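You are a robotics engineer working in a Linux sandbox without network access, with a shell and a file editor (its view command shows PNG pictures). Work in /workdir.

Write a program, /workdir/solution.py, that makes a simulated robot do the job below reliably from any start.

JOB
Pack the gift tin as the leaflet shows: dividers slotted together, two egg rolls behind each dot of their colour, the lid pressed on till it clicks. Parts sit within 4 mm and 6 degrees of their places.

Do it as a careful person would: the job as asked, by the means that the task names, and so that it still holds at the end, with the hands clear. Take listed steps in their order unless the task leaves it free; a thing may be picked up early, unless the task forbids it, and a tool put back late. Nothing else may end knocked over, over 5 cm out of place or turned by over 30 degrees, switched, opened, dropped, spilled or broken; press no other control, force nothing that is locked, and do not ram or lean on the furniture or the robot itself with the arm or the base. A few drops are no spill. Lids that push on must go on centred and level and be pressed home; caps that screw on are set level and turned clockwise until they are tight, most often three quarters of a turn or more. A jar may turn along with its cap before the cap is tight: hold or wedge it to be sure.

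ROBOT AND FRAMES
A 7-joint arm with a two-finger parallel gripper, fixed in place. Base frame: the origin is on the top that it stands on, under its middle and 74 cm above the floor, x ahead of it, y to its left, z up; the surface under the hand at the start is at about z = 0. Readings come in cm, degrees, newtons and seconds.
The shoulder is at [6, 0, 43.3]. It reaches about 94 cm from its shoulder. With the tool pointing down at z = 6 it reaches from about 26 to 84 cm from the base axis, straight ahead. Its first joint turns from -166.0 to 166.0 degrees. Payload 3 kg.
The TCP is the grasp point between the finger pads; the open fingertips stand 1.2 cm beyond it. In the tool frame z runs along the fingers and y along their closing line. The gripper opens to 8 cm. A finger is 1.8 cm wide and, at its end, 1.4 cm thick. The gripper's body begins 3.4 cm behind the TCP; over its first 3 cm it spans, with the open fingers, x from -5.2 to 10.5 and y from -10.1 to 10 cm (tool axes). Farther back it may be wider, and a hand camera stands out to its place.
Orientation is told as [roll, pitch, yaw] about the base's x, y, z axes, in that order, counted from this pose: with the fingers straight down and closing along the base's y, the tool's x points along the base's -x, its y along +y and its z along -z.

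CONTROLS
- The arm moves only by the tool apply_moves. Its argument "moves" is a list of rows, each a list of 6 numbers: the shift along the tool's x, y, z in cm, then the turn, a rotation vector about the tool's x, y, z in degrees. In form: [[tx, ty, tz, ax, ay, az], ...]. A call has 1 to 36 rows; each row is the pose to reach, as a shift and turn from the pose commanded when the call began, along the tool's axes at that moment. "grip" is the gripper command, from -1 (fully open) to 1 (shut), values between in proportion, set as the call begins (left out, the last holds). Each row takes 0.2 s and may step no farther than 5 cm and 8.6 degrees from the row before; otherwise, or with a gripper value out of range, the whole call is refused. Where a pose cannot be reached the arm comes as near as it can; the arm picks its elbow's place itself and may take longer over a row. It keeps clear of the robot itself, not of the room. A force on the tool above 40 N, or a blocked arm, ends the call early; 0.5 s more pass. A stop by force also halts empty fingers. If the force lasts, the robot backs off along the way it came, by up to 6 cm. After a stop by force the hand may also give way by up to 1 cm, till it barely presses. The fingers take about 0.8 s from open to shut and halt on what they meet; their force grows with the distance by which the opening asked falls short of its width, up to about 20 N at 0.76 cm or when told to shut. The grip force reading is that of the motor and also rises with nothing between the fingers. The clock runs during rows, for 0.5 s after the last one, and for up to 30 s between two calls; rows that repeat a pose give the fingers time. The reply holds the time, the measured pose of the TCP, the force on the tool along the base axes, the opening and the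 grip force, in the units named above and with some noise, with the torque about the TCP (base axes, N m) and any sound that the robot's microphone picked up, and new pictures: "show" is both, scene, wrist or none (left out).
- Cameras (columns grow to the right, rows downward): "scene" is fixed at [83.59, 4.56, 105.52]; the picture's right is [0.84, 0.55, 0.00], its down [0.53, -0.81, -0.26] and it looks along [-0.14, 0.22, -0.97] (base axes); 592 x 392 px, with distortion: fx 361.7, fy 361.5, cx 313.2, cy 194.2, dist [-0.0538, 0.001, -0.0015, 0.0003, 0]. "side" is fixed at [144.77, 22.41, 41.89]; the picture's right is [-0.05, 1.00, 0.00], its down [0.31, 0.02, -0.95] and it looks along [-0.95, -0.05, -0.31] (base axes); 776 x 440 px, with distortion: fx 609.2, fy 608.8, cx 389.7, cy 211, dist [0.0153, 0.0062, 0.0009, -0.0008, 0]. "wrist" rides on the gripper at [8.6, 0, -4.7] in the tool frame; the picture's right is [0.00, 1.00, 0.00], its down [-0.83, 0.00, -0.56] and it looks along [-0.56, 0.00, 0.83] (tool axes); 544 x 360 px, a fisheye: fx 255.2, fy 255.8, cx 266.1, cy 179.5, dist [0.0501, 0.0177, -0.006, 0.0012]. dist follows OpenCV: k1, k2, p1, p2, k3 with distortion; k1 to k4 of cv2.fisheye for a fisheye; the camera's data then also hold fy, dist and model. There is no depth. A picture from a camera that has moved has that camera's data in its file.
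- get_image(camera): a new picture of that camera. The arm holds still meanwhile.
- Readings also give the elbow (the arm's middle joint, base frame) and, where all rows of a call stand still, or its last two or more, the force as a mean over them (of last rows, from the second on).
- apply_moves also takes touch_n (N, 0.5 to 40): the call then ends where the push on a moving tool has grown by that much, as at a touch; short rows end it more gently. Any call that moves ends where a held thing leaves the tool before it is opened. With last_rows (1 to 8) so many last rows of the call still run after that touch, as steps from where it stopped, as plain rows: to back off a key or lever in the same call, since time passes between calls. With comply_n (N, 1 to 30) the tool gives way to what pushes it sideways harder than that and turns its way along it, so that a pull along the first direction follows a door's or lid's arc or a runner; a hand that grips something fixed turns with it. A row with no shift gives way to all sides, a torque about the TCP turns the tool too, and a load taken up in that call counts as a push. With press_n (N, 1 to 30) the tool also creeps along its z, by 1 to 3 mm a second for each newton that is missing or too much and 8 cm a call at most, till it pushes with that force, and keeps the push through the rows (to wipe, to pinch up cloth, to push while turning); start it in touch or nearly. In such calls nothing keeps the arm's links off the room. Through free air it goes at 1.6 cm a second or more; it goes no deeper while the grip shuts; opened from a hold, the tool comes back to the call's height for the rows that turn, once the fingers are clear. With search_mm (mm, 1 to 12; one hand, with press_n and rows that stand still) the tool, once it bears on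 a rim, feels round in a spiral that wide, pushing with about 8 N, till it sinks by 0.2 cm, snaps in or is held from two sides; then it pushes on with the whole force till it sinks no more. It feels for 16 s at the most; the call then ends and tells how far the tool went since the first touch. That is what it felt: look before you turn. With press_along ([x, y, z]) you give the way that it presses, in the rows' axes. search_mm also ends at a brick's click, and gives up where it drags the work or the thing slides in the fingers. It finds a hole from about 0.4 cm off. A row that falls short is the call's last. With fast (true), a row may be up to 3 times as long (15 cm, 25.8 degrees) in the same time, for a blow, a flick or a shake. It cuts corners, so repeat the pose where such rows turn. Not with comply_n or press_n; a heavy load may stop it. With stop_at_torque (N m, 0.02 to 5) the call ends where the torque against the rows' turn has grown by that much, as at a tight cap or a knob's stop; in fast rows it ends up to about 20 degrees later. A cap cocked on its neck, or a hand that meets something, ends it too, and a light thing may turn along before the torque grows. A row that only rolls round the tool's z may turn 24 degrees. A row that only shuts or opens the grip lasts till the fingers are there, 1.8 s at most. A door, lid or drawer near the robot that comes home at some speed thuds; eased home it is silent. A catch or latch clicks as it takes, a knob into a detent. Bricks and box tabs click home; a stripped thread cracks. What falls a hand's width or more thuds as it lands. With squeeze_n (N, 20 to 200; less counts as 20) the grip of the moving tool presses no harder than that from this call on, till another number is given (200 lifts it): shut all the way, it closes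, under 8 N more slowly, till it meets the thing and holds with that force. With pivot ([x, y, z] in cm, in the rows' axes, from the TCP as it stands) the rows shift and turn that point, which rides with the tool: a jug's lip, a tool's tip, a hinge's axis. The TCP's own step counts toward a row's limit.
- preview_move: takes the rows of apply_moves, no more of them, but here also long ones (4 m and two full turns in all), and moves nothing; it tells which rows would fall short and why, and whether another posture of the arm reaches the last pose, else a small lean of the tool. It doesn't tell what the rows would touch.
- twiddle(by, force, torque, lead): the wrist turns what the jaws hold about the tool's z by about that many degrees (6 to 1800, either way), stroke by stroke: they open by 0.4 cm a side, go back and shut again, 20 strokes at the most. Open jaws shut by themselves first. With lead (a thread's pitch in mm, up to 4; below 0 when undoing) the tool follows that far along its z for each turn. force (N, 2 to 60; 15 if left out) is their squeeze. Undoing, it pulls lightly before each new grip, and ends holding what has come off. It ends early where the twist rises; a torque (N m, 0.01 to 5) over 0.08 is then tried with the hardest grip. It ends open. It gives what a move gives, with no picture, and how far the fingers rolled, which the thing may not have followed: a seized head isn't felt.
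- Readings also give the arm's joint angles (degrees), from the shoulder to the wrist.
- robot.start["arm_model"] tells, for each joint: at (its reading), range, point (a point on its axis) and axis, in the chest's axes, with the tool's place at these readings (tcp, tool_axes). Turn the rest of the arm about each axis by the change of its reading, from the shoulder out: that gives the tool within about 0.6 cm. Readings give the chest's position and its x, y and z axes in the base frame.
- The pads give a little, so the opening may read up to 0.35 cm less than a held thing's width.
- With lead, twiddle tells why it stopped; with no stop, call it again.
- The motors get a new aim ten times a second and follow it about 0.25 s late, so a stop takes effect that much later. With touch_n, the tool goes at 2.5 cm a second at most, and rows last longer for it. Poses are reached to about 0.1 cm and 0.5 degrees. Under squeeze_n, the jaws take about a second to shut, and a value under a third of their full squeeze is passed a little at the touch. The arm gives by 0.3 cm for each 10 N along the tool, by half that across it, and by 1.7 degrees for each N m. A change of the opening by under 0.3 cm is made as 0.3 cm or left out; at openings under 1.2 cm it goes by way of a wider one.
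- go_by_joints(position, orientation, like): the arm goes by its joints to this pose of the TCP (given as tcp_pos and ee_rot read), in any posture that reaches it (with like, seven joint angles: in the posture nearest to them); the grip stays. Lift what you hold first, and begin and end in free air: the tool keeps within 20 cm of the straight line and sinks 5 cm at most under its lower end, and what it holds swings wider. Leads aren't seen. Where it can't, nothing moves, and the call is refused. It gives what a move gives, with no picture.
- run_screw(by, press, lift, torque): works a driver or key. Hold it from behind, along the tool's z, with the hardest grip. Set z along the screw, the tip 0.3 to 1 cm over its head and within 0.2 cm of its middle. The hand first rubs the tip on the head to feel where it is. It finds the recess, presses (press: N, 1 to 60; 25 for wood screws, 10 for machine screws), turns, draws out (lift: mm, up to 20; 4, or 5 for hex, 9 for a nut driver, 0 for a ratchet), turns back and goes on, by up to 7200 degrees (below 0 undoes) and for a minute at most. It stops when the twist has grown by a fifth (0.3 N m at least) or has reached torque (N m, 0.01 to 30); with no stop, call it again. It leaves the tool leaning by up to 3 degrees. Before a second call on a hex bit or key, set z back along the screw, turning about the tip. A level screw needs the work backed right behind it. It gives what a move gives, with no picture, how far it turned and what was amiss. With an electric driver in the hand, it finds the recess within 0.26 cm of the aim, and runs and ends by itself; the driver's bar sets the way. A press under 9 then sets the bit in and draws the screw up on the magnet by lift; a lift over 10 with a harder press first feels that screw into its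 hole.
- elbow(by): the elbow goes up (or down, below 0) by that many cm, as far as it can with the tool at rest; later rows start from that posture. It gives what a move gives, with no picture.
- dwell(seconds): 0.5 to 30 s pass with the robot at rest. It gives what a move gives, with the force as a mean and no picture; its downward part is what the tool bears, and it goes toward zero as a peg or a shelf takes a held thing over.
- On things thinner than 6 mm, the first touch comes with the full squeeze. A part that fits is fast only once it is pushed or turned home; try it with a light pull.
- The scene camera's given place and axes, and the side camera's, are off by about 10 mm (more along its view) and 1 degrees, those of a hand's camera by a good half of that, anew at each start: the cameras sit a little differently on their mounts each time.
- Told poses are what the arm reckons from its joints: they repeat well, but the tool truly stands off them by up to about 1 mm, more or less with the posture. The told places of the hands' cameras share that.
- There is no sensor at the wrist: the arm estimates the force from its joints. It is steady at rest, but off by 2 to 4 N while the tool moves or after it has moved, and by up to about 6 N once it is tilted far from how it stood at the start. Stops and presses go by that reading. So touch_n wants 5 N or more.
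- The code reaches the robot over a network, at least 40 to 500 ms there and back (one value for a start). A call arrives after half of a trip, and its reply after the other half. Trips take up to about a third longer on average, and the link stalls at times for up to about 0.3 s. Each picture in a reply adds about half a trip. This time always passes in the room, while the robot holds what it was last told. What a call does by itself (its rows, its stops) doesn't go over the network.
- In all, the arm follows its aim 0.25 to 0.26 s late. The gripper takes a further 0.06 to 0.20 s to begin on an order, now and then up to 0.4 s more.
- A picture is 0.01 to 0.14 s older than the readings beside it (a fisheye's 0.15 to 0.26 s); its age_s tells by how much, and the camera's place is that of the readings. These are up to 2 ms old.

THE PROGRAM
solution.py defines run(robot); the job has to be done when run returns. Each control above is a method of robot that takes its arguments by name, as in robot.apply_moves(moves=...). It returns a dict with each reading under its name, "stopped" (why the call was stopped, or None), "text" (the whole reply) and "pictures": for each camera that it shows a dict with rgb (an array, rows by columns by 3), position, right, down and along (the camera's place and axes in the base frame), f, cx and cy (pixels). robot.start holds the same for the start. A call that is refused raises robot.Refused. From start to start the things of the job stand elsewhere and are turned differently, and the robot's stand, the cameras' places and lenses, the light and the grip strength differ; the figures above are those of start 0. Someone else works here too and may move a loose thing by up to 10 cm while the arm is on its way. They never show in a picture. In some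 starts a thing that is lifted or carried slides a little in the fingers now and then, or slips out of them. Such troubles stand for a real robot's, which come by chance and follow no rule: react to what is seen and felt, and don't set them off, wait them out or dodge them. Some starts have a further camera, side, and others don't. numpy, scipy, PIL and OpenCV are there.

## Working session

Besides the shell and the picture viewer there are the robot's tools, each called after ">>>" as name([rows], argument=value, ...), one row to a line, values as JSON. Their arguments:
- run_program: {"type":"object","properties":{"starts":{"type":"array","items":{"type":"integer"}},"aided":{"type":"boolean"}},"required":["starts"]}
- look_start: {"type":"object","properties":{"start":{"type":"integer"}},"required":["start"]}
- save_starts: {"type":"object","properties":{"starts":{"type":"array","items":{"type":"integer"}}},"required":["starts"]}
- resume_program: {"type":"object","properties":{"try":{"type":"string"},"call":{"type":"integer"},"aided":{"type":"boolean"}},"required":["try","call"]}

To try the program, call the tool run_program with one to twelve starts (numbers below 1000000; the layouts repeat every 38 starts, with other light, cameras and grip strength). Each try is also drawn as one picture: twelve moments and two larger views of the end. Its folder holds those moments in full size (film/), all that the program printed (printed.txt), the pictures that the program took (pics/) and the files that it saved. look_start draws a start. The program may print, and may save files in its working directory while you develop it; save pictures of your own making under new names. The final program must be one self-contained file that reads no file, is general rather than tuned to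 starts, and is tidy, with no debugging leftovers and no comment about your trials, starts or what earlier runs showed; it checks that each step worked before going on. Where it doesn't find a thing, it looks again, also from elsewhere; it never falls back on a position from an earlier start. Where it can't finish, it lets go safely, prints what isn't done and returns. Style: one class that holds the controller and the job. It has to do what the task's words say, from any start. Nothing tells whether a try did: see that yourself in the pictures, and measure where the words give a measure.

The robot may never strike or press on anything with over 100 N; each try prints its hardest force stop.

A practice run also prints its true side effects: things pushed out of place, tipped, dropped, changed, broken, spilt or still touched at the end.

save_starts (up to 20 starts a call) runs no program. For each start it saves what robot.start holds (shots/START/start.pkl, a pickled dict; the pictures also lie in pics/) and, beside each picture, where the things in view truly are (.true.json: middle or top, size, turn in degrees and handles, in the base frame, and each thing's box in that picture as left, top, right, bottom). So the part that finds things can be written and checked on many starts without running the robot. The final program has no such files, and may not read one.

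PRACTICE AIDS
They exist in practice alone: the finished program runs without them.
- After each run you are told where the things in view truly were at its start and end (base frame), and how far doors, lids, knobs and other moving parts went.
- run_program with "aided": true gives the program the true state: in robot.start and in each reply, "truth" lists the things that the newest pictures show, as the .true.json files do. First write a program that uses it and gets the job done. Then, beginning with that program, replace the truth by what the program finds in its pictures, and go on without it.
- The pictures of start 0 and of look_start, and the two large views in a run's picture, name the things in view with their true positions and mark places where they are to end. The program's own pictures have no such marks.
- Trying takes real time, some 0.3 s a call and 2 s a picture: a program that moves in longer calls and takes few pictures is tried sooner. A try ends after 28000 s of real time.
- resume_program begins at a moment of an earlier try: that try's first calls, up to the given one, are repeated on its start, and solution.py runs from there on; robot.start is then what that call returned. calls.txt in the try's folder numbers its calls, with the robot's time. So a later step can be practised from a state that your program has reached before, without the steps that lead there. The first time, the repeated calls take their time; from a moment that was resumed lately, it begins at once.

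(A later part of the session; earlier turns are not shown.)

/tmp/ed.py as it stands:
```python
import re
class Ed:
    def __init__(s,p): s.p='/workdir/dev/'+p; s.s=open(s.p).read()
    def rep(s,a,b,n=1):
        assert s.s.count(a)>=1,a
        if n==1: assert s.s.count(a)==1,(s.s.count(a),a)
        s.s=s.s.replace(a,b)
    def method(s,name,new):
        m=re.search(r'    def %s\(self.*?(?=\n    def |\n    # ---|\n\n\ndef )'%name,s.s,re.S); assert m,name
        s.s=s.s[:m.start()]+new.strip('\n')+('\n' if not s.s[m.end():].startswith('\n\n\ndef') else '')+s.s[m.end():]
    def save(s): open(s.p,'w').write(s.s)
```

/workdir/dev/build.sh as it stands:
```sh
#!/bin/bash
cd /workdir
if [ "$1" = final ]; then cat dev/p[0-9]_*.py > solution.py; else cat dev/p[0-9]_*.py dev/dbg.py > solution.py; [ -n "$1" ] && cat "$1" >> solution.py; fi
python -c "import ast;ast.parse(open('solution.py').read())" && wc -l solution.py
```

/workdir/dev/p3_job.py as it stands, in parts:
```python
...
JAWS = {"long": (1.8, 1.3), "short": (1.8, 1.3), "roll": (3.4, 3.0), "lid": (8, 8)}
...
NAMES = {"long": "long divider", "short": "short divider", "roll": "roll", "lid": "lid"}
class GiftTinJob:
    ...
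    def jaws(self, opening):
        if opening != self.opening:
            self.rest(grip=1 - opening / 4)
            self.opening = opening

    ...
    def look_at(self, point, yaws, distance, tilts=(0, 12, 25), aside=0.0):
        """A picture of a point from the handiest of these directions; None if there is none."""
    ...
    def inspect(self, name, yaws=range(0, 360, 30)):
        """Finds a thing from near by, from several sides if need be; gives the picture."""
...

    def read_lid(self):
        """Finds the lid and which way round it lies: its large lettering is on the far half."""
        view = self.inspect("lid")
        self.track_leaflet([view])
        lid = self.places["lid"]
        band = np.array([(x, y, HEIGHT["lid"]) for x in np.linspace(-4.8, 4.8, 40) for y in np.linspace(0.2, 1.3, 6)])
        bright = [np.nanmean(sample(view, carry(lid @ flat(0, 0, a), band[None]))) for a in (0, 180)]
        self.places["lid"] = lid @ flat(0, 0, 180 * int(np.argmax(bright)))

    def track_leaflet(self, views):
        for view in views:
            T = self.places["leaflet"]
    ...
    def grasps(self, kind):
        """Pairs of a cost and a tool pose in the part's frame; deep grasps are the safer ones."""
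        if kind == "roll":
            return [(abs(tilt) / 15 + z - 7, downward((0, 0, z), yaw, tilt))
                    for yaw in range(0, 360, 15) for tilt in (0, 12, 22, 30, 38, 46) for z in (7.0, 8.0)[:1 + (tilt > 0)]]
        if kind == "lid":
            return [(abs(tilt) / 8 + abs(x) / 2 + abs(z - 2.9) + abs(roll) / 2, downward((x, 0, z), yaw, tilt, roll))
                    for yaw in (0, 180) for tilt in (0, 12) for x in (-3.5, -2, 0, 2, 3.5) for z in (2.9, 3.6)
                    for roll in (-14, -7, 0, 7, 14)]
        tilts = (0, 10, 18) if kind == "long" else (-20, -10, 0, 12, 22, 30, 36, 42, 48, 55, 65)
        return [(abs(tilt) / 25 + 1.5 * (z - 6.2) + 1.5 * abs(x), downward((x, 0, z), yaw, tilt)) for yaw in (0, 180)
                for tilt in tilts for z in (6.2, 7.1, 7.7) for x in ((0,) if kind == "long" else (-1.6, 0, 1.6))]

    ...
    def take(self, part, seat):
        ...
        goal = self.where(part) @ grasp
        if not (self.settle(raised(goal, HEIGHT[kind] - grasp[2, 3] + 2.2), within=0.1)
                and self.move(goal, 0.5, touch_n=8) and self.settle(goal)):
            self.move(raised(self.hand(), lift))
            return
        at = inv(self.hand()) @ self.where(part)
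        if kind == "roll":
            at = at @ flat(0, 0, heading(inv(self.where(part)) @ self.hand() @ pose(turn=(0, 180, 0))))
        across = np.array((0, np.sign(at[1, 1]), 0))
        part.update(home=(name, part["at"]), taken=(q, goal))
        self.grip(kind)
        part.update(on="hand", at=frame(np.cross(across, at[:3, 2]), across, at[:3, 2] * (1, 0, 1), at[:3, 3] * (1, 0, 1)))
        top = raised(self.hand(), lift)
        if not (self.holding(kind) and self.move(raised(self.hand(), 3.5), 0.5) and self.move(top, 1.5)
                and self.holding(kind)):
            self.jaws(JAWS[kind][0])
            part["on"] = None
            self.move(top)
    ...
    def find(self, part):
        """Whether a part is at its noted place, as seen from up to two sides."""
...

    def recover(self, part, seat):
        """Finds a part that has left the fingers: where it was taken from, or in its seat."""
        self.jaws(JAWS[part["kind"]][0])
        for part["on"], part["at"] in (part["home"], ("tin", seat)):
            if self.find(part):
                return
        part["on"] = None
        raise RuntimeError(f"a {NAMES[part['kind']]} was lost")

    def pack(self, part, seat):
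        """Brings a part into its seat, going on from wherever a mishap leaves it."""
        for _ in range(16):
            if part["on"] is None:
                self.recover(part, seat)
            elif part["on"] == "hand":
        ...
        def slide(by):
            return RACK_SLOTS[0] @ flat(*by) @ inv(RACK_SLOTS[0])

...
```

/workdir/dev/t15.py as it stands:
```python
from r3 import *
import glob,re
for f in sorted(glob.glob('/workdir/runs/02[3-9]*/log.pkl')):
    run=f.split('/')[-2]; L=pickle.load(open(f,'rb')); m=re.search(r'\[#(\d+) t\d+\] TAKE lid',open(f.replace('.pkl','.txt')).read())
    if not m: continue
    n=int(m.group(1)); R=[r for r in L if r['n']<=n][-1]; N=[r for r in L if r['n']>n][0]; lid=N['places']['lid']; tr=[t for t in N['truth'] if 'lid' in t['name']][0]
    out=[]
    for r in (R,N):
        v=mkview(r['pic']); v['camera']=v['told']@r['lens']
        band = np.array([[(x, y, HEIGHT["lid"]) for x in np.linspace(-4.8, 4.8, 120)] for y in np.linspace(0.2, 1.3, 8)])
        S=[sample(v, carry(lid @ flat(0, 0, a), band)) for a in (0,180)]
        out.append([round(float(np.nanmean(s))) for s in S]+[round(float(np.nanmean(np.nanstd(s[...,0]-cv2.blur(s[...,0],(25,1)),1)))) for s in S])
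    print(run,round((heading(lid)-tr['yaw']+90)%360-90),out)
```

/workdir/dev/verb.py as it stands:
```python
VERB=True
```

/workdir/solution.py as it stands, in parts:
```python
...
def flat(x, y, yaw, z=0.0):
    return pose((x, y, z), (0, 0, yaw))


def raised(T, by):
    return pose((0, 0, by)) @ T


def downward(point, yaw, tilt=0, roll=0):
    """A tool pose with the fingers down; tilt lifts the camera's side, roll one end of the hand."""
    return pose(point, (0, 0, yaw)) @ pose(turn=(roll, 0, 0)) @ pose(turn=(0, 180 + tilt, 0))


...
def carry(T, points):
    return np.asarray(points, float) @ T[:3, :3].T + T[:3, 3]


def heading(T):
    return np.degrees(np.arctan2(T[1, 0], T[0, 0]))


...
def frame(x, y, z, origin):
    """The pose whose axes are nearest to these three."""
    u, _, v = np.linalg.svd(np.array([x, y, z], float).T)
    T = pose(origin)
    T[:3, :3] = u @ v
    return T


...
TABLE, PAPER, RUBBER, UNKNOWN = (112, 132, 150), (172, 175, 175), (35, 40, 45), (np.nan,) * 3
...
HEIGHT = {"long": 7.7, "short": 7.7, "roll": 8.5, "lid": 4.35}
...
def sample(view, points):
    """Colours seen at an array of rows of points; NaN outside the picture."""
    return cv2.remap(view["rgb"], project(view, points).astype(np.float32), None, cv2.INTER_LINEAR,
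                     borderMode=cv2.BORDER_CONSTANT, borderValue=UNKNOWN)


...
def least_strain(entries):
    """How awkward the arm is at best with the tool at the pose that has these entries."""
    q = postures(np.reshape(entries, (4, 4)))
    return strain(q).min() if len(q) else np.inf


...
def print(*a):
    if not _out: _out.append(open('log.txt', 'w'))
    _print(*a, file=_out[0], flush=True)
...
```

```bash
cd /tmp; cat > e7.py <<'EOF'
from ed import Ed
e=Ed('p3_job.py')
e.method('read_lid','''
    def read_lid(self):
        """Finds the lid and which way round it lies: its large lettering is on the far half."""
        view = self.inspect("lid")
        self.track_leaflet([view])
        lid = self.places["lid"]
        band = np.array([[(x, y, HEIGHT["lid"]) for x in np.linspace(-4.8, 4.8, 120)] for y in np.linspace(0.2, 1.3, 8)])
        halves = [sample(view, carry(lid @ flat(0, 0, turn), band))[..., 0] for turn in (0, 180)]
        lettering = [np.nanstd(half - cv2.blur(half, (25, 1))) for half in halves]
        self.places["lid"] = lid @ flat(0, 0, 180 * int(np.argmax(lettering)))
''')
e.method('recover','''
    def recover(self, part, seat):
        """Finds a part that has left the fingers: where it was taken from, in its seat or, the lid, anywhere."""
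        self.jaws(JAWS[part["kind"]][0])
        for part["on"], part["at"] in (part["home"], ("tin", seat)):
            if self.find(part):
                return
        if part["kind"] != "lid":
            part["on"] = None
            raise RuntimeError(f"a {NAMES[part['kind']]} was lost")
        part["on"], part["at"] = part["home"]
        self.known.discard("lid")
        self.read_lid()
''')
e.save()
EOF
python e7.py; cd /workdir; dev/build.sh final; python -m pyflakes solution.py 2>&1 | head; awk 'length>120' solution.py | wc -l; awk 'length>125{print FILENAME": "FNR": "length}' solution.py; grep -n "spot(self" -A22 solution.py | sed -n 1,24p; python - <<'EOF'
import re
s=open('/workdir/solution.py').read()
for n in set(re.findall(r'\b[A-Z][A-Z_]{2,}\b',s))|set(re.findall(r'def (\w+)',s)):
    if len(re.findall(r'\b'+n+r'\b',s))<2: print('once',n)
EOF
```

```text
1289 solution.py
python3.13: No module named pyflakes
10
solution.py: 1222: 128
787:    def spot(self, view):
788-        """Notes the rough places of the things that are still missing and that this picture shows."""
789-        eye = view["camera"][:3, 3]
790-        span = max(0.13 * eye[2], 8)
791-        ticks = np.arange(-40, 111, 2 * span), np.arange(-110, 111, 2 * span)
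792-        spots = [p for p in itertools.product(*ticks) if norm(p) < 100 + span and norm(p - eye[:2]) < 1.3 * eye[2]]
793-        for name, least, z, turn in (("block", 0.68, 4, 180), ("rack", 0.76, 3, 360), ("tin", 0.55, 4, 180),
794-                                     ("leaflet", 0.56, 8, 360), ("lid", 0.55, 4, 180)):
795-            if name in self.places or {"leaflet": "tin", "lid": "leaflet"}.get(name, name) not in [*self.places, name]:
796-                continue
797-            if name == "leaflet":
798-                sides = [self.places["tin"] @ flat(0, 0, a) @ flat(x, 21, 0) for a in (0, 180) for x in (-11, 11)]
799-                tiles = [(T[:2, 3], heading(T) + np.arange(-24, 25, 8)) for T in sides]
800-                found = scan(view, self.model(name), tiles, 12, 1.0, z)
801-            else:
802-                found = scan(view, self.model(name), [(p, np.arange(0, turn, 15)) for p in spots], span, 0.5, z)
803-            for likeness, T in found:
804-                taken = [P for other, P in self.places.items() if other != "leaflet"]
805-                taken += [P for other, P in self.ruled_out if other == name]
806-                printed = name == "lid" and np.isfinite(cast(
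807-                    placed(self.places["leaflet"], leaflet_model()), eye, unit(carry(T, [(0, 0, z)]) - eye))[1][0])
808-                if likeness > least and not printed and all(norm((P - T)[:2, 3]) > 7 for P in taken):
809-                    self.places[name] = T
--
once INTER_LINEAR
once MORPH_ELLIPSE
once BORDER_CONSTANT
once __init__
```

```bash
cd /workdir/dev; sed -i 's/np.nanmean(np.nanstd(s\[...,0\]-cv2.blur(s\[...,0\],(25,1)),1))/np.nanstd(s[...,0]-cv2.blur(s[...,0],(25,1)))/' t15.py; timeout 100 python t15.py 2>&1 | awk '{print $1,$5,$6}' | tr '\n' ';'; cd ..; awk 'length>120{print FNR": "$0}' dev/p1_vision.py dev/p2_arm.py dev/p3_job.py
```

```text
023_start21 29, 11],;023_start3 43, 11],;026_start11 44, 11],;027_start11 47, 11],;027_start16 26, 7],;027_start30 34, 11],;027_start31 36, 8],;028_start19 35, 9],;028_start22 28, 8],;028_start27 36, 9],;028_start37 36, 9],;028_start6 40, 10],;028_start8 39, 10],;029_start12 33, 11],;029_start13 37, 9],;029_start14 39, 10],;029_start24 43, 11],;029_start26 45, 11],;029_start29 26, 7],;029_start35 51, 13],;029_start7 45, 12],;202:             least, ample = [np.minimum(most, np.minimum(ends[0] + gone * slope, ends[1] + (gone[-1] - gone) * slope) - 0.6)
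368:                 view = self.look_at(carry(tin, (0, 0, 5)), heading(tin) + yaw + np.array([-15, 0, 15]), 24, [tilt], aside)
429:         return np.array([np.percentile(c[k], 65, axis=0) if k.mean() > 0.9 else UNKNOWN for c, k in zip(colours, clear)])
450:         band = np.array([[(x, y, HEIGHT["lid"]) for x in np.linspace(-4.8, 4.8, 120)] for y in np.linspace(0.2, 1.3, 8)])
470:                     for yaw in range(0, 360, 15) for tilt in (0, 12, 22, 30, 38, 46) for z in (7.0, 8.0)[:1 + (tilt > 0)]]
525:         return min(sum(least_strain(tuple(T.round(3).ravel())) for T in pair) for pair in zip(lows, raised(lows, way_down)))
553:         part.update(on="hand", at=frame(np.cross(across, at[:3, 2]), across, at[:3, 2] * (1, 0, 1), at[:3, 3] * (1, 0, 1)))
644:         lows = [downward(point, heading(self.places["tin"]) + yaw, tilt) for tilt in (0, 8) for yaw in range(0, 360, 45)]
710:         slides = [np.array(by) for by in itertools.product(np.arange(-6, 6.1, 0.5), np.arange(-4, 4.1, 0.5), range(-22, 23, 11))
771:             left = [f"{part['flavour'] or ''} {NAMES[part['kind']]}".strip() for part in self.parts if "done" not in part]
```

```bash
cd /tmp; cat > e8.py <<'EOF'
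from ed import Ed
e=Ed('p3_job.py')
e.rep('''            least, ample = [np.minimum(most, np.minimum(ends[0] + gone * slope, ends[1] + (gone[-1] - gone) * slope) - 0.6)
                            for most, slope in ((2.0, 0.06), (5.5, 0.2))]
''','''            from_ends = np.array([gone, gone[-1] - gone])
            least, ample = [np.minimum(most, (ends[:, None] + slope * from_ends).min(0) - 0.6)
                            for most, slope in ((2.0, 0.06), (5.5, 0.2))]
''')
e.rep('''                view = self.look_at(carry(tin, (0, 0, 5)), heading(tin) + yaw + np.array([-15, 0, 15]), 24, [tilt], aside)
''','''                yaws = heading(tin) + yaw + np.array([-15, 0, 15])
                view = self.look_at(carry(tin, (0, 0, 5)), yaws, 24, [tilt], aside)
''')
e.rep('''        return np.array([np.percentile(c[k], 65, axis=0) if k.mean() > 0.9 else UNKNOWN for c, k in zip(colours, clear)])
''','''        return np.array([np.percentile(colour[seen], 65, axis=0) if seen.mean() > 0.9 else UNKNOWN
                         for colour, seen in zip(colours, clear)])
''')
e.rep('''        band = np.array([[(x, y, HEIGHT["lid"]) for x in np.linspace(-4.8, 4.8, 120)] for y in np.linspace(0.2, 1.3, 8)])
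''','''        band = [[(x, y, HEIGHT["lid"]) for x in np.linspace(-4.8, 4.8, 120)] for y in np.linspace(0.2, 1.3, 8)]
''')
e.rep('''            return [(abs(tilt) / 15 + z - 7, downward((0, 0, z), yaw, tilt))
                    for yaw in range(0, 360, 15) for tilt in (0, 12, 22, 30, 38, 46) for z in (7.0, 8.0)[:1 + (tilt > 0)]]
''','''            return [(tilt / 15 + z - 7, downward((0, 0, z), yaw, tilt)) for yaw in range(0, 360, 15)
                    for tilt in (0, 12, 22, 30, 38, 46) for z in ((7.0, 8.0) if tilt else (7.0,))]
''')
e.rep('''        return min(sum(least_strain(tuple(T.round(3).ravel())) for T in pair) for pair in zip(lows, raised(lows, way_down)))
''','''        return min(sum(least_strain(tuple(T.round(3).ravel())) for T in (low, raised(low, way_down))) for low in lows)
''')
e.rep('''        across = np.array((0, np.sign(at[1, 1]), 0))
''','''        across, in_plane = np.array((0, np.sign(at[1, 1]), 0)), (1, 0, 1)    # the jaws centre and align the part
''')
e.rep('''        part.update(on="hand", at=frame(np.cross(across, at[:3, 2]), across, at[:3, 2] * (1, 0, 1), at[:3, 3] * (1, 0, 1)))
''','''        part["on"] = "hand"
        part["at"] = frame(np.cross(across, at[:3, 2]), across, at[:3, 2] * in_plane, at[:3, 3] * in_plane)
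''')
e.rep('''        lows = [downward(point, heading(self.places["tin"]) + yaw, tilt) for tilt in (0, 8) for yaw in range(0, 360, 45)]
''','''        yaws = heading(self.places["tin"]) + np.arange(0, 360, 45)
        lows = [downward(point, yaw, tilt) for tilt in (0, 8) for yaw in yaws]
''')
e.rep('''        slides = [np.array(by) for by in itertools.product(np.arange(-6, 6.1, 0.5), np.arange(-4, 4.1, 0.5), range(-22, 23, 11))
                  if norm(carry(slide(by) - np.eye(4), [(0, 0, 0), (0, 3.5, 0)]), axis=1).max() < 4.3]
''','''        grid = itertools.product(np.arange(-6, 6.1, 0.5), np.arange(-4, 4.1, 0.5), range(-22, 23, 11))
        slides = [np.array(by) for by in grid
                  if norm(carry(slide(by) - np.eye(4), [(0, 0, 0), (0, 3.5, 0)]), axis=1).max() < 4.3]
''')
e.rep('''            left = [f"{part['flavour'] or ''} {NAMES[part['kind']]}".strip() for part in self.parts if "done" not in part]
''','''            left = [f"{part['flavour'] or ''} {NAMES[part['kind']]}".strip()
                    for part in self.parts if "done" not in part]
''')
e.save()
EOF
python e8.py; cd /workdir; dev/build.sh final; awk 'length>120' solution.py | wc -l; cp solution.py dev/final_v1.py
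```

```text
1296 solution.py
0
```

>>> run_program(starts=[38,39,40,42,43,47,48,53,55,56])

```text
start 38: the program ran to its end; ended at 769 s after 534 calls; force stops 0; side effects: none; picture: runs/030_start38/film.png
truly, at the start (base frame, cm): long divider middle [33.8, 22.7, 5.1], turned -33.0 degrees; short divider middle [23.9, 19.1, 5.1], turned 57.0 degrees; short divider middle [27.4, 16.8, 5.1], turned 57.0 degrees; short divider middle [30.9, 14.4, 5.1], turned 57.0 degrees; short divider middle [34.4, 12.1, 5.1], turned 57.0 degrees; plain egg roll middle [81.6, 27.1, 5.1], turned -124.0 degrees; plain egg roll middle [74.8, 25.1, 5.1], turned -77.0 degrees; cocoa egg roll middle [86.3, 17.5, 5.1], turned -30.0 degrees; cocoa egg roll middle [73.9, 32.1, 5.1], turned 17.0 degrees; green tea egg roll middle [70.9, 27.6, 5.1], turned 64.0 degrees; green tea egg roll middle [85.4, 24.5, 5.1], turned 111.0 degrees; strawberry egg roll middle [78.6, 22.6, 5.1], turned 158.0 degrees; strawberry egg roll middle [89.2, 22.0, 5.1], turned -155.0 degrees; black sesame egg roll middle [77.7, 29.6, 5.1], turned -108.0 degrees; black sesame egg roll middle [82.4, 20.0, 5.1], turned -61.0 degrees; gift tin lid middle [25.5, 36.0, 2.2], turned 0.0 degrees
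truly, at the end (base frame, cm): long divider middle [53.1, 26.8, 5.4], turned 0.0 degrees; short divider middle [57.1, 26.8, 5.4], turned 90.0 degrees; short divider middle [54.4, 26.9, 5.4], turned 90.0 degrees; short divider middle [51.8, 26.8, 5.4], turned 90.0 degrees; short divider middle [49.2, 26.8, 5.4], turned 90.0 degrees; plain egg roll middle [47.7, 28.1, 5.8], turned -180.0 degrees; plain egg roll middle [47.7, 25.5, 5.8], turned -119.0 degrees; cocoa egg roll middle [50.4, 25.7, 5.8], turned -116.0 degrees; cocoa egg roll middle [50.5, 28.1, 5.8], turned 82.0 degrees; green tea egg roll middle [53.1, 25.5, 5.8], turned 97.0 degrees; green tea egg roll middle [53.1, 28.1, 5.8], turned 56.0 degrees; strawberry egg roll middle [55.7, 25.6, 5.8], turned 132.0 degrees; strawberry egg roll middle [55.7, 28.1, 5.8], turned 120.0 degrees; black sesame egg roll middle [58.3, 28.1, 5.8], turned -59.0 degrees; black sesame egg roll middle [58.3, 25.5, 5.8], turned -89.0 degrees; gift tin lid middle [53.0, 26.8, 8.5], turned 0.0 degrees

start 39: the program ran to its end; ended at 202 s after 119 calls; force stops 0; side effects: none; picture: runs/030_start39/film.png
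truly, at the start (base frame, cm): long divider middle [21.5, 26.0, 5.1], turned 22.0 degrees; short divider middle [18.7, 15.8, 5.1], turned 112.0 degrees; short divider middle [22.7, 17.4, 5.1], turned 112.0 degrees; short divider middle [26.6, 18.9, 5.1], turned 112.0 degrees; short divider middle [30.5, 20.4, 5.1], turned 112.0 degrees; plain egg roll middle [74.1, 24.1, 5.1], turned -77.0 degrees; plain egg roll middle [70.9, 17.8, 5.1], turned -30.0 degrees; cocoa egg roll middle [84.3, 21.0, 5.1], turned 17.0 degrees; cocoa egg roll middle [65.2, 22.0, 5.1], turned 64.0 degrees; green tea egg roll middle [66.4, 16.7, 5.1], turned 111.0 degrees; green tea egg roll middle [78.6, 25.2, 5.1], turned 158.0 degrees; strawberry egg roll middle [75.4, 18.8, 5.1], turned -155.0 degrees; strawberry egg roll middle [83.1, 26.2, 5.1], turned -108.0 degrees; black sesame egg roll middle [69.7, 23.1, 5.1], turned -61.0 degrees; black sesame egg roll middle [79.9, 19.9, 5.1], turned -14.0 degrees; gift tin lid middle [27.5, 36.1, 2.2], turned 0.0 degrees
truly, at the end (base frame, cm): long divider middle [35.1, 23.3, 2.2], turned 107.0 degrees; short divider middle [18.7, 15.9, 5.1], turned 111.0 degrees; short divider middle [22.6, 17.4, 5.1], turned 111.0 degrees; short divider middle [26.5, 18.9, 5.1], turned 111.0 degrees; short divider middle [30.4, 20.5, 5.1], turned 111.0 degrees; plain egg roll middle [74.1, 24.1, 5.1], turned -77.0 degrees; plain egg roll middle [70.9, 17.8, 5.1], turned -30.0 degrees; cocoa egg roll middle [84.3, 21.0, 5.1], turned 17.0 degrees; cocoa egg roll middle [65.2, 22.0, 5.1], turned 64.0 degrees; green tea egg roll middle [66.4, 16.7, 5.1], turned 111.0 degrees; green tea egg roll middle [78.6, 25.2, 5.1], turned 158.0 degrees; strawberry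 egg roll middle [75.4, 18.8, 5.1], turned -155.0 degrees; strawberry egg roll middle [83.1, 26.2, 5.1], turned -108.0 degrees; black sesame egg roll middle [69.7, 23.1, 5.1], turned -61.0 degrees; black sesame egg roll middle [79.9, 19.9, 5.1], turned -14.0 degrees; gift tin lid middle [27.5, 36.1, 2.2], turned 0.0 degrees
Not done, as a long divider could not be seated. Still to be packed: long divider, short divider, short divider, short divider, short divider, roll, roll, roll, roll, roll, roll, roll, roll, roll, roll, lid.

start 40: the program ran to its end; ended at 1069 s after 586 calls; force stops 0; side effects: none; picture: runs/030_start40/film.png
truly, at the start (base frame, cm): long divider middle [22.3, 25.7, 5.1], turned 9.0 degrees; short divider middle [17.3, 16.3, 5.1], turned 99.0 degrees; short divider middle [21.5, 16.9, 5.1], turned 99.0 degrees; short divider middle [25.6, 17.6, 5.1], turned 99.0 degrees; short divider middle [29.8, 18.2, 5.1], turned 99.0 degrees; plain egg roll middle [74.1, 33.9, 5.1], turned -108.0 degrees; plain egg roll middle [68.0, 30.2, 5.1], turned -61.0 degrees; cocoa egg roll middle [81.1, 25.9, 5.1], turned -14.0 degrees; cocoa egg roll middle [65.4, 36.8, 5.1], turned 33.0 degrees; green tea egg roll middle [63.6, 31.7, 5.1], turned 80.0 degrees; green tea egg roll middle [78.4, 32.4, 5.1], turned 127.0 degrees; strawberry egg roll middle [72.4, 28.8, 5.1], turned 174.0 degrees; strawberry egg roll middle [82.8, 31.0, 5.1], turned -139.0 degrees; black sesame egg roll middle [69.7, 35.3, 5.1], turned -92.0 degrees; black sesame egg roll middle [76.7, 27.3, 5.1], turned -45.0 degrees; gift tin lid middle [21.0, 39.8, 2.2], turned 4.0 degrees
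truly, at the end (base frame, cm): long divider middle [43.1, 26.8, 5.4], turned 0.0 degrees; short divider middle [47.1, 26.8, 5.4], turned 90.0 degrees; short divider middle [44.4, 26.9, 5.4], turned 90.0 degrees; short divider middle [41.8, 26.8, 5.4], turned 90.0 degrees; short divider middle [39.2, 26.8, 5.4], turned 90.0 degrees; plain egg roll middle [37.7, 28.1, 5.8], turned -151.0 degrees; plain egg roll middle [37.8, 25.5, 5.8], turned 1.0 degrees; cocoa egg roll middle [40.4, 25.5, 5.8], turned -86.0 degrees; cocoa egg roll middle [40.4, 28.1, 5.8], turned 21.0 degrees; green tea egg roll middle [43.1, 25.5, 5.8], turned 53.0 degrees; green tea egg roll middle [43.0, 28.1, 5.8], turned 71.0 degrees; strawberry egg roll middle [45.7, 25.5, 5.8], turned -122.0 degrees; strawberry egg roll middle [45.8, 28.1, 5.8], turned 120.0 degrees; black sesame egg roll middle [48.3, 28.1, 5.8], turned -119.0 degrees; black sesame egg roll middle [48.4, 25.6, 5.8], turned -87.0 degrees; gift tin lid middle [43.1, 26.8, 8.4], turned 0.0 degrees

start 42: the program ran to its end; ended at 924 s after 553 calls; force stops 0; side effects: none; picture: runs/030_start42/film.png
truly, at the start (base frame, cm): long divider middle [64.4, 22.6, 5.1], turned -143.0 degrees; short divider middle [64.4, 33.2, 5.1], turned -53.0 degrees; short divider middle [61.0, 30.7, 5.1], turned -53.0 degrees; short divider middle [57.6, 28.2, 5.1], turned -53.0 degrees; short divider middle [54.3, 25.7, 5.1], turned -53.0 degrees; plain egg roll middle [30.5, -19.4, 5.1], turned 144.0 degrees; plain egg roll middle [28.8, -12.5, 5.1], turned -169.0 degrees; cocoa egg roll middle [20.7, -23.6, 5.1], turned -122.0 degrees; cocoa egg roll middle [35.9, -12.0, 5.1], turned -75.0 degrees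; green tea egg roll middle [31.6, -8.8, 5.1], turned -28.0 degrees; green tea egg roll middle [27.8, -23.1, 5.1], turned 19.0 degrees; strawberry egg roll middle [26.1, -16.2, 5.1], turned 66.0 degrees; strawberry egg roll middle [25.0, -26.8, 5.1], turned 113.0 degrees; black sesame egg roll middle [33.2, -15.7, 5.1], turned 160.0 degrees; black sesame egg roll middle [23.4, -19.9, 5.1], turned -153.0 degrees; gift tin lid middle [71.9, 16.1, 2.2], turned -131.0 degrees
truly, at the end (base frame, cm): long divider middle [45.2, 7.2, 5.4], turned -135.0 degrees; short divider middle [48.0, 10.1, 5.4], turned -44.0 degrees; short divider middle [46.1, 8.2, 5.4], turned -45.0 degrees; short divider middle [44.2, 6.3, 5.4], turned -45.0 degrees; short divider middle [42.4, 4.4, 5.4], turned -45.0 degrees; plain egg roll middle [49.8, 10.1, 5.8], turned -135.0 degrees; plain egg roll middle [47.9, 11.9, 5.8], turned -105.0 degrees; cocoa egg roll middle [46.1, 10.0, 5.8], turned -55.0 degrees; cocoa egg roll middle [47.9, 8.2, 5.8], turned -70.0 degrees; green tea egg roll middle [44.2, 8.2, 5.8], turned -22.0 degrees; green tea egg roll middle [46.1, 6.4, 5.8], turned 44.0 degrees; strawberry egg roll middle [42.3, 6.3, 5.8], turned 103.0 degrees; strawberry egg roll middle [44.1, 4.5, 5.8], turned 149.0 degrees; black sesame egg roll middle [42.3, 2.6, 5.8], turned -164.0 degrees; black sesame egg roll middle [40.4, 4.4, 5.8], turned -88.0 degrees; gift tin lid middle [45.2, 7.3, 8.4], turned -135.0 degrees

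start 43: the program ran to its end; ended at 851 s after 542 calls; force stops 0; side effects: none; picture: runs/030_start43/film.png
truly, at the start (base frame, cm): long divider middle [24.7, 18.9, 5.1], turned 25.0 degrees; short divider middle [22.6, 8.5, 5.1], turned 115.0 degrees; short divider middle [26.4, 10.3, 5.1], turned 115.0 degrees; short divider middle [30.2, 12.1, 5.1], turned 115.0 degrees; short divider middle [34.0, 13.9, 5.1], turned 115.0 degrees; plain egg roll middle [73.9, 21.2, 5.1], turned -103.0 degrees; plain egg roll middle [68.2, 17.0, 5.1], turned -56.0 degrees; cocoa egg roll middle [81.7, 13.8, 5.1], turned -9.0 degrees; cocoa egg roll middle [64.9, 23.3, 5.1], turned 38.0 degrees; green tea egg roll middle [63.7, 18.0, 5.1], turned 85.0 degrees; green tea egg roll middle [78.4, 20.1, 5.1], turned 132.0 degrees; strawberry egg roll middle [72.7, 15.9, 5.1], turned 179.0 degrees; strawberry egg roll middle [82.9, 19.1, 5.1], turned -134.0 degrees; black sesame egg roll middle [69.4, 22.2, 5.1], turned -87.0 degrees; black sesame egg roll middle [77.2, 14.9, 5.1], turned -40.0 degrees; gift tin lid middle [22.4, 39.9, 2.2], turned 6.0 degrees
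truly, at the end (base frame, cm): long divider middle [48.1, 21.9, 5.4], turned 0.0 degrees; short divider middle [52.0, 21.9, 5.4], turned -90.0 degrees; short divider middle [49.4, 21.9, 5.4], turned -90.0 degrees; short divider middle [46.8, 21.9, 5.4], turned 88.0 degrees; short divider middle [44.1, 21.9, 5.4], turned -90.0 degrees; plain egg roll middle [42.7, 20.5, 5.8], turned -105.0 degrees; plain egg roll middle [42.8, 23.1, 5.8], turned -75.0 degrees; cocoa egg roll middle [45.4, 23.1, 5.8], turned 79.0 degrees; cocoa egg roll middle [45.4, 20.5, 5.8], turned 6.0 degrees; green tea egg roll middle [48.0, 23.1, 5.8], turned 68.0 degrees; green tea egg roll middle [48.0, 20.6, 5.8], turned -154.0 degrees; strawberry egg roll middle [50.7, 23.2, 5.8], turned -135.0 degrees; strawberry egg roll middle [50.8, 20.6, 5.8], turned 179.0 degrees; black sesame egg roll middle [53.3, 20.5, 5.8], turned -59.0 degrees; black sesame egg roll middle [53.4, 23.1, 5.8], turned -74.0 degrees; gift tin lid middle [48.1, 21.9, 8.4], turned 0.0 degrees

start 47: the program ran to its end; ended at 861 s after 578 calls; force stops 0; side effects: none; picture: runs/030_start47/film.png
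truly, at the start (base frame, cm): long divider middle [29.3, 19.2, 5.1], turned 10.0 degrees; short divider middle [24.6, 9.7, 5.1], turned 100.0 degrees; short divider middle [28.8, 10.5, 5.1], turned 100.0 degrees; short divider middle [32.9, 11.2, 5.1], turned 100.0 degrees; short divider middle [37.0, 12.0, 5.1], turned 100.0 degrees; plain egg roll middle [79.4, 20.8, 5.1], turned -122.0 degrees; plain egg roll middle [72.7, 18.6, 5.1], turned -75.0 degrees; cocoa egg roll middle [84.4, 11.4, 5.1], turned -28.0 degrees; cocoa egg roll middle [71.6, 25.6, 5.1], turned 19.0 degrees; green tea egg roll middle [68.7, 21.0, 5.1], turned 66.0 degrees; green tea egg roll middle [83.3, 18.4, 5.1], turned 113.0 degrees; strawberry egg roll middle [76.6, 16.2, 5.1], turned 160.0 degrees; strawberry egg roll middle [87.2, 16.0, 5.1], turned -153.0 degrees; black sesame egg roll middle [75.5, 23.2, 5.1], turned -106.0 degrees; black sesame egg roll middle [80.5, 13.8, 5.1], turned -59.0 degrees; gift tin lid middle [25.2, 41.1, 2.2], turned -26.0 degrees
truly, at the end (base frame, cm): long divider middle [53.1, 26.8, 5.4], turned 0.0 degrees; short divider middle [57.1, 26.8, 5.4], turned 90.0 degrees; short divider middle [54.4, 26.8, 5.4], turned 90.0 degrees; short divider middle [51.8, 26.8, 5.4], turned 90.0 degrees; short divider middle [49.1, 26.9, 5.4], turned 90.0 degrees; plain egg roll middle [47.7, 28.1, 5.8], turned -61.0 degrees; plain egg roll middle [47.7, 25.5, 5.8], turned -88.0 degrees; cocoa egg roll middle [50.4, 25.6, 5.8], turned -71.0 degrees; cocoa egg roll middle [50.4, 28.1, 5.8], turned -10.0 degrees; green tea egg roll middle [53.0, 25.4, 5.8], turned 54.0 degrees; green tea egg roll middle [53.1, 28.1, 5.8], turned 86.0 degrees; strawberry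 egg roll middle [55.7, 25.6, 5.8], turned -152.0 degrees; strawberry egg roll middle [55.8, 28.0, 5.8], turned 165.0 degrees; black sesame egg roll middle [58.3, 28.1, 5.8], turned -120.0 degrees; black sesame egg roll middle [58.4, 25.5, 5.8], turned 3.0 degrees; gift tin lid middle [53.1, 26.8, 8.5], turned 0.0 degrees

start 48: the program ran to its end; ended at 779 s after 538 calls; force stops 0; side effects: none; picture: runs/030_start48/film.png
truly, at the start (base frame, cm): long divider middle [27.4, 26.1, 5.1], turned 37.0 degrees; short divider middle [27.4, 15.5, 5.1], turned 127.0 degrees; short divider middle [30.8, 18.0, 5.1], turned 127.0 degrees; short divider middle [34.2, 20.5, 5.1], turned 127.0 degrees; short divider middle [37.6, 23.0, 5.1], turned 127.0 degrees; plain egg roll middle [77.6, 31.6, 5.1], turned -93.0 degrees; plain egg roll middle [72.6, 26.5, 5.1], turned -46.0 degrees; cocoa egg roll middle [86.4, 25.7, 5.1], turned 1.0 degrees; cocoa egg roll middle [68.4, 32.2, 5.1], turned 48.0 degrees; green tea egg roll middle [68.1, 26.8, 5.1], turned 95.0 degrees; green tea egg roll middle [82.2, 31.4, 5.1], turned 142.0 degrees; strawberry egg roll middle [77.2, 26.3, 5.1], turned -171.0 degrees; strawberry egg roll middle [86.7, 31.1, 5.1], turned -124.0 degrees; black sesame egg roll middle [73.0, 31.9, 5.1], turned -77.0 degrees; black sesame egg roll middle [81.8, 26.0, 5.1], turned -30.0 degrees; gift tin lid middle [31.1, 46.8, 2.2], turned -7.0 degrees
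truly, at the end (base frame, cm): long divider middle [53.2, 26.8, 5.4], turned 0.0 degrees; short divider middle [57.1, 26.8, 5.4], turned -90.0 degrees; short divider middle [54.4, 26.8, 5.4], turned -91.0 degrees; short divider middle [51.8, 26.8, 5.4], turned 90.0 degrees; short divider middle [49.2, 26.8, 5.4], turned -90.0 degrees; plain egg roll middle [47.8, 25.5, 5.8], turned -135.0 degrees; plain egg roll middle [47.8, 28.2, 5.8], turned 0.0 degrees; cocoa egg roll middle [50.5, 28.1, 5.8], turned -101.0 degrees; cocoa egg roll middle [50.4, 25.5, 5.8], turned 81.0 degrees; green tea egg roll middle [53.1, 28.1, 5.8], turned 127.0 degrees; green tea egg roll middle [53.1, 25.6, 5.8], turned 55.0 degrees; strawberry egg roll middle [55.7, 28.2, 5.8], turned 147.0 degrees; strawberry egg roll middle [55.7, 25.6, 5.8], turned 120.0 degrees; black sesame egg roll middle [58.3, 25.5, 5.8], turned -120.0 degrees; black sesame egg roll middle [58.4, 28.1, 5.8], turned -72.0 degrees; gift tin lid middle [53.1, 26.8, 8.4], turned 0.0 degrees

start 53: the program ran to its end; ended at 839 s after 513 calls; force stops 0; side effects: none; picture: runs/030_start53/film.png
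truly, at the start (base frame, cm): long divider middle [25.3, 60.8, 5.1], turned -107.0 degrees; short divider middle [19.1, 69.4, 5.1], turned -17.0 degrees; short divider middle [17.8, 65.4, 5.1], turned -17.0 degrees; short divider middle [16.6, 61.4, 5.1], turned -17.0 degrees; short divider middle [15.3, 57.4, 5.1], turned -17.0 degrees; plain egg roll middle [35.2, 12.8, 5.1], turned -168.0 degrees; plain egg roll middle [28.9, 16.2, 5.1], turned -121.0 degrees; cocoa egg roll middle [31.8, 2.7, 5.1], turned -74.0 degrees; cocoa egg roll middle [33.3, 21.8, 5.1], turned -27.0 degrees; green tea egg roll middle [28.0, 20.7, 5.1], turned 20.0 degrees; green tea egg roll middle [36.1, 8.3, 5.1], turned 67.0 degrees; strawberry egg roll middle [29.9, 11.7, 5.1], turned 114.0 degrees; strawberry egg roll middle [37.1, 3.8, 5.1], turned 161.0 degrees; black sesame egg roll middle [34.2, 17.3, 5.1], turned -152.0 degrees; black sesame egg roll middle [30.8, 7.2, 5.1], turned -105.0 degrees; gift tin lid middle [38.1, 54.5, 2.2], turned -58.0 degrees
truly, at the end (base frame, cm): long divider middle [26.7, 37.0, 5.4], turned -90.0 degrees; short divider middle [26.7, 41.0, 5.4], turned 0.0 degrees; short divider middle [26.7, 38.3, 5.4], turned 0.0 degrees; short divider middle [26.7, 35.6, 5.4], turned 0.0 degrees; short divider middle [26.7, 33.0, 5.4], turned 0.0 degrees; plain egg roll middle [28.0, 42.4, 5.8], turned -180.0 degrees; plain egg roll middle [25.5, 42.2, 5.8], turned -88.0 degrees; cocoa egg roll middle [25.4, 39.7, 5.8], turned 4.0 degrees; cocoa egg roll middle [28.1, 39.7, 5.8], turned -25.0 degrees; green tea egg roll middle [25.6, 37.1, 5.8], turned 38.0 degrees; green tea egg roll middle [28.1, 37.0, 5.8], turned 86.0 degrees; strawberry egg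 roll middle [25.4, 34.4, 5.8], turned 163.0 degrees; strawberry egg roll middle [28.0, 34.4, 5.8], turned -150.0 degrees; black sesame egg roll middle [28.0, 31.7, 5.8], turned -150.0 degrees; black sesame egg roll middle [25.5, 31.7, 5.8], turned -72.0 degrees; gift tin lid middle [26.7, 37.0, 8.4], turned -90.0 degrees

start 55: the program ran to its end; ended at 799 s after 530 calls; force stops 0; side effects: none; picture: runs/030_start55/film.png
truly, at the start (base frame, cm): long divider middle [28.6, 27.0, 5.1], turned 7.0 degrees; short divider middle [23.4, 17.8, 5.1], turned 97.0 degrees; short divider middle [27.5, 18.3, 5.1], turned 97.0 degrees; short divider middle [31.7, 18.9, 5.1], turned 97.0 degrees; short divider middle [35.9, 19.4, 5.1], turned 97.0 degrees; plain egg roll middle [82.0, 18.8, 5.1], turned -102.0 degrees; plain egg roll middle [76.4, 14.5, 5.1], turned -55.0 degrees; cocoa egg roll middle [89.9, 11.6, 5.1], turned -8.0 degrees; cocoa egg roll middle [73.1, 20.8, 5.1], turned 39.0 degrees; green tea egg roll middle [71.9, 15.5, 5.1], turned 86.0 degrees; green tea egg roll middle [86.5, 17.8, 5.1], turned 133.0 degrees; strawberry egg roll middle [80.9, 13.5, 5.1], turned 180.0 degrees; strawberry egg roll middle [91.0, 16.9, 5.1], turned -133.0 degrees; black sesame egg roll middle [77.5, 19.8, 5.1], turned -86.0 degrees; black sesame egg roll middle [85.4, 12.6, 5.1], turned -39.0 degrees; gift tin lid middle [33.1, 39.8, 2.2], turned 21.0 degrees
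truly, at the end (base frame, cm): long divider middle [53.1, 26.7, 5.4], turned 0.0 degrees; short divider middle [57.1, 26.7, 5.4], turned 90.0 degrees; short divider middle [54.4, 26.7, 5.4], turned 90.0 degrees; short divider middle [51.8, 26.7, 5.4], turned 90.0 degrees; short divider middle [49.2, 26.8, 5.4], turned 90.0 degrees; plain egg roll middle [47.8, 27.9, 5.8], turned -46.0 degrees; plain egg roll middle [47.8, 25.4, 5.8], turned -74.0 degrees; cocoa egg roll middle [50.4, 25.4, 5.8], turned -116.0 degrees; cocoa egg roll middle [50.5, 28.0, 5.8], turned 96.0 degrees; green tea egg roll middle [53.1, 25.4, 5.8], turned 129.0 degrees; green tea egg roll middle [53.1, 28.1, 5.8], turned 70.0 degrees; strawberry egg roll middle [55.8, 25.4, 5.8], turned 177.0 degrees; strawberry egg roll middle [55.8, 28.0, 5.8], turned 120.0 degrees; black sesame egg roll middle [58.3, 28.1, 5.8], turned -44.0 degrees; black sesame egg roll middle [58.4, 25.4, 5.8], turned -71.0 degrees; gift tin lid middle [53.1, 26.7, 8.5], turned 0.0 degrees

start 56: the program ran to its end; ended at 762 s after 549 calls; force stops 0; side effects: none; picture: runs/030_start56/film.png
truly, at the start (base frame, cm): long divider middle [41.5, 25.5, 5.1], turned 18.0 degrees; short divider middle [38.1, 15.5, 5.1], turned 108.0 degrees; short divider middle [42.1, 16.8, 5.1], turned 108.0 degrees; short divider middle [46.1, 18.1, 5.1], turned 108.0 degrees; short divider middle [50.1, 19.4, 5.1], turned 108.0 degrees; plain egg roll middle [79.7, 16.6, 5.1], turned -93.0 degrees; plain egg roll middle [74.9, 11.4, 5.1], turned -46.0 degrees; cocoa egg roll middle [88.6, 10.7, 5.1], turned 1.0 degrees; cocoa egg roll middle [70.5, 17.0, 5.1], turned 48.0 degrees; green tea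 egg roll middle [70.3, 11.6, 5.1], turned 95.0 degrees; green tea egg roll middle [84.3, 16.3, 5.1], turned 142.0 degrees; strawberry egg roll middle [79.5, 11.2, 5.1], turned -171.0 degrees; strawberry egg roll middle [88.9, 16.1, 5.1], turned -124.0 degrees; black sesame egg roll middle [75.1, 16.8, 5.1], turned -77.0 degrees; black sesame egg roll middle [84.0, 10.9, 5.1], turned -30.0 degrees; gift tin lid middle [52.2, 39.7, 2.2], turned -19.0 degrees
truly, at the end (base frame, cm): long divider middle [63.1, 26.9, 5.4], turned 0.0 degrees; short divider middle [67.0, 26.8, 5.4], turned 90.0 degrees; short divider middle [64.4, 26.8, 5.4], turned 90.0 degrees; short divider middle [61.7, 26.8, 5.4], turned 90.0 degrees; short divider middle [59.2, 26.8, 5.4], turned -90.0 degrees; plain egg roll middle [57.8, 25.4, 5.8], turned -121.0 degrees; plain egg roll middle [58.0, 27.9, 5.8], turned -2.0 degrees; cocoa egg roll middle [60.4, 28.2, 5.8], turned -26.0 degrees; cocoa egg roll middle [60.4, 25.6, 5.8], turned 50.0 degrees; green tea egg roll middle [63.0, 28.2, 5.8], turned 113.0 degrees; green tea egg roll middle [63.0, 25.5, 5.8], turned 115.0 degrees; strawberry egg roll middle [65.7, 28.3, 5.8], turned -168.0 degrees; strawberry egg roll middle [65.7, 25.6, 5.8], turned -150.0 degrees; black sesame egg roll middle [68.4, 25.6, 5.8], turned -75.0 degrees; black sesame egg roll middle [68.4, 28.2, 5.8], turned -44.0 degrees; gift tin lid middle [63.1, 26.8, 8.5], turned 0.0 degrees
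```

View /workdir/runs/030_start39/film.png

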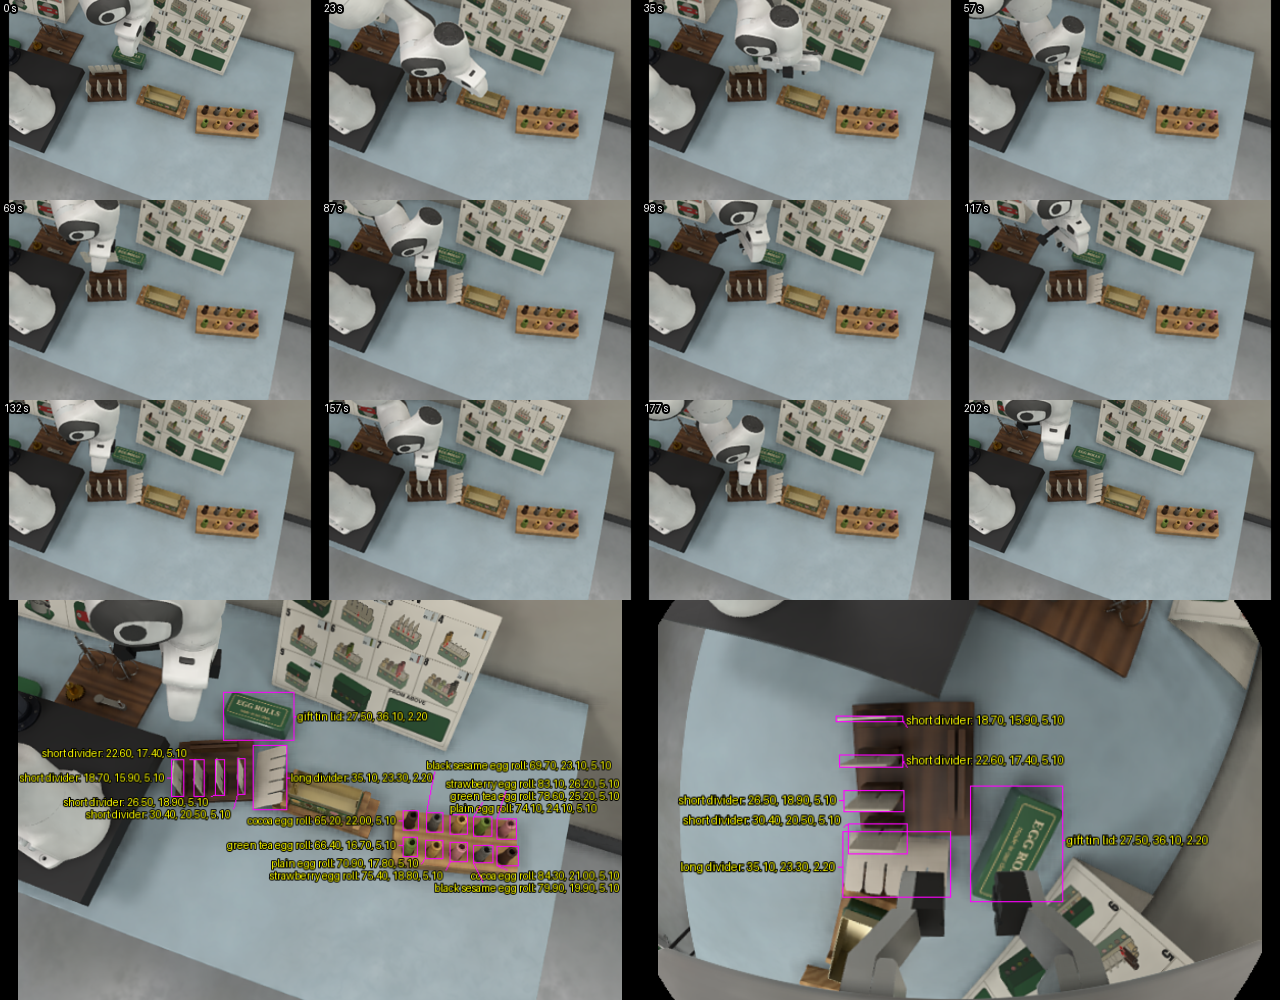

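```bash
cd /workdir/runs/030_start39; ls . pics film; cut -c1-260 calls.txt | sed -n 25,125p
```

```text
.:
calls.txt
film
film.png
pics
printed.txt
solution.py

film:
00_0s.png
01_23s.png
02_35s.png
03_57s.png
04_69s.png
05_87s.png
06_98s.png
07_117s.png
08_132s.png
09_157s.png
10_177s.png
11_202s.png

pics:
000_scene.json
000_scene.png
000_side.json
000_side.png
000_wrist.json
000_wrist.png
001_scene.json
001_scene.png
004_wrist.json
004_wrist.png
006_wrist.json
006_wrist.png
009_wrist.json
009_wrist.png
012_wrist.json
012_wrist.png
015_wrist.json
015_wrist.png
017_wrist.json
017_wrist.png
020_wrist.json
020_wrist.png
025_wrist.json
025_wrist.png
046_wrist.json
046_wrist.png
050_wrist.json
050_wrist.png
062_wrist.json
062_wrist.png
065_wrist.json
065_wrist.png
076_wrist.json
076_wrist.png
080_wrist.json
080_wrist.png
091_wrist.json
091_wrist.png
094_wrist.json
094_wrist.png
105_wrist.json
105_wrist.png
108_wrist.json
108_wrist.png
119_wrist.json
119_wrist.png
122_wrist.json
122_wrist.png
132_wrist.json
132_wrist.png
136_wrist.json
136_wrist.png
25 62.2 s apply_moves
26 63.4 s apply_moves
27 64.4 s apply_moves
28 67.0 s apply_moves
29 69.0 s apply_moves
30 70.8 s go_by_joints
31 73.2 s go_by_joints
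32 75.2 s go_by_joints
33 75.5 s preview_move
34 76.7 s apply_moves
35 79.5 s go_by_joints
36 81.5 s apply_moves
37 83.7 s go_by_joints
38 83.9 s preview_move
39 84.9 s apply_moves
40 86.9 s apply_moves
41 89.5 s apply_moves
42 90.7 s apply_moves
43 92.0 s apply_moves
44 93.0 s apply_moves
45 94.2 s apply_moves
46 96.0 s apply_moves
47 97.9 s go_by_joints
48 98.8 s apply_moves
49 101.0 s go_by_joints
50 101.4 s preview_move
51 102.4 s apply_moves
52 104.4 s apply_moves
53 107.1 s apply_moves
54 108.3 s apply_moves
55 109.7 s apply_moves
56 110.6 s apply_moves
57 112.0 s apply_moves
58 113.8 s apply_moves
59 115.7 s go_by_joints
60 116.7 s apply_moves
61 119.0 s go_by_joints
62 119.3 s preview_move
63 120.2 s apply_moves
64 122.3 s apply_moves
65 124.9 s apply_moves
66 126.1 s apply_moves
67 127.4 s apply_moves
68 128.5 s apply_moves
69 129.7 s apply_moves
70 131.6 s apply_moves
71 133.5 s go_by_joints
72 134.4 s apply_moves
73 136.5 s go_by_joints
74 136.8 s preview_move
75 137.7 s apply_moves
76 139.8 s apply_moves
77 142.4 s apply_moves
78 143.6 s apply_moves
79 144.8 s apply_moves
80 145.7 s apply_moves
81 146.9 s apply_moves
82 148.7 s apply_moves
83 150.7 s go_by_joints
84 151.7 s apply_moves
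85 153.7 s go_by_joints
86 154.0 s preview_move
87 154.9 s apply_moves
88 156.9 s apply_moves
89 159.5 s apply_moves
90 160.7 s apply_moves
91 161.9 s apply_moves
92 162.9 s apply_moves
93 164.3 s apply_moves
94 166.1 s apply_moves
95 168.0 s go_by_joints
96 168.9 s apply_moves
97 171.1 s go_by_joints
98 171.4 s preview_move
99 172.4 s apply_moves
100 174.4 s apply_moves
101 177.0 s apply_moves
102 178.2 s apply_moves
103 179.3 s apply_moves
104 180.4 s apply_moves
105 181.5 s apply_moves
106 183.3 s apply_moves
107 185.3 s go_by_joints
108 186.2 s apply_moves
109 188.3 s go_by_joints
110 188.6 s preview_move
111 189.6 s apply_moves
112 191.7 s apply_moves
113 194.3 s apply_moves
114 195.5 s apply_moves
115 196.7 s apply_moves
116 197.7 s apply_moves
117 198.9 s apply_moves
118 200.6 s apply_moves
119 202.2 s apply_moves
```

```bash
cd /workdir; echo 'VERB = True' > /tmp/verb.py; dev/build.sh /tmp/verb.py
```

```text
1394 solution.py
```

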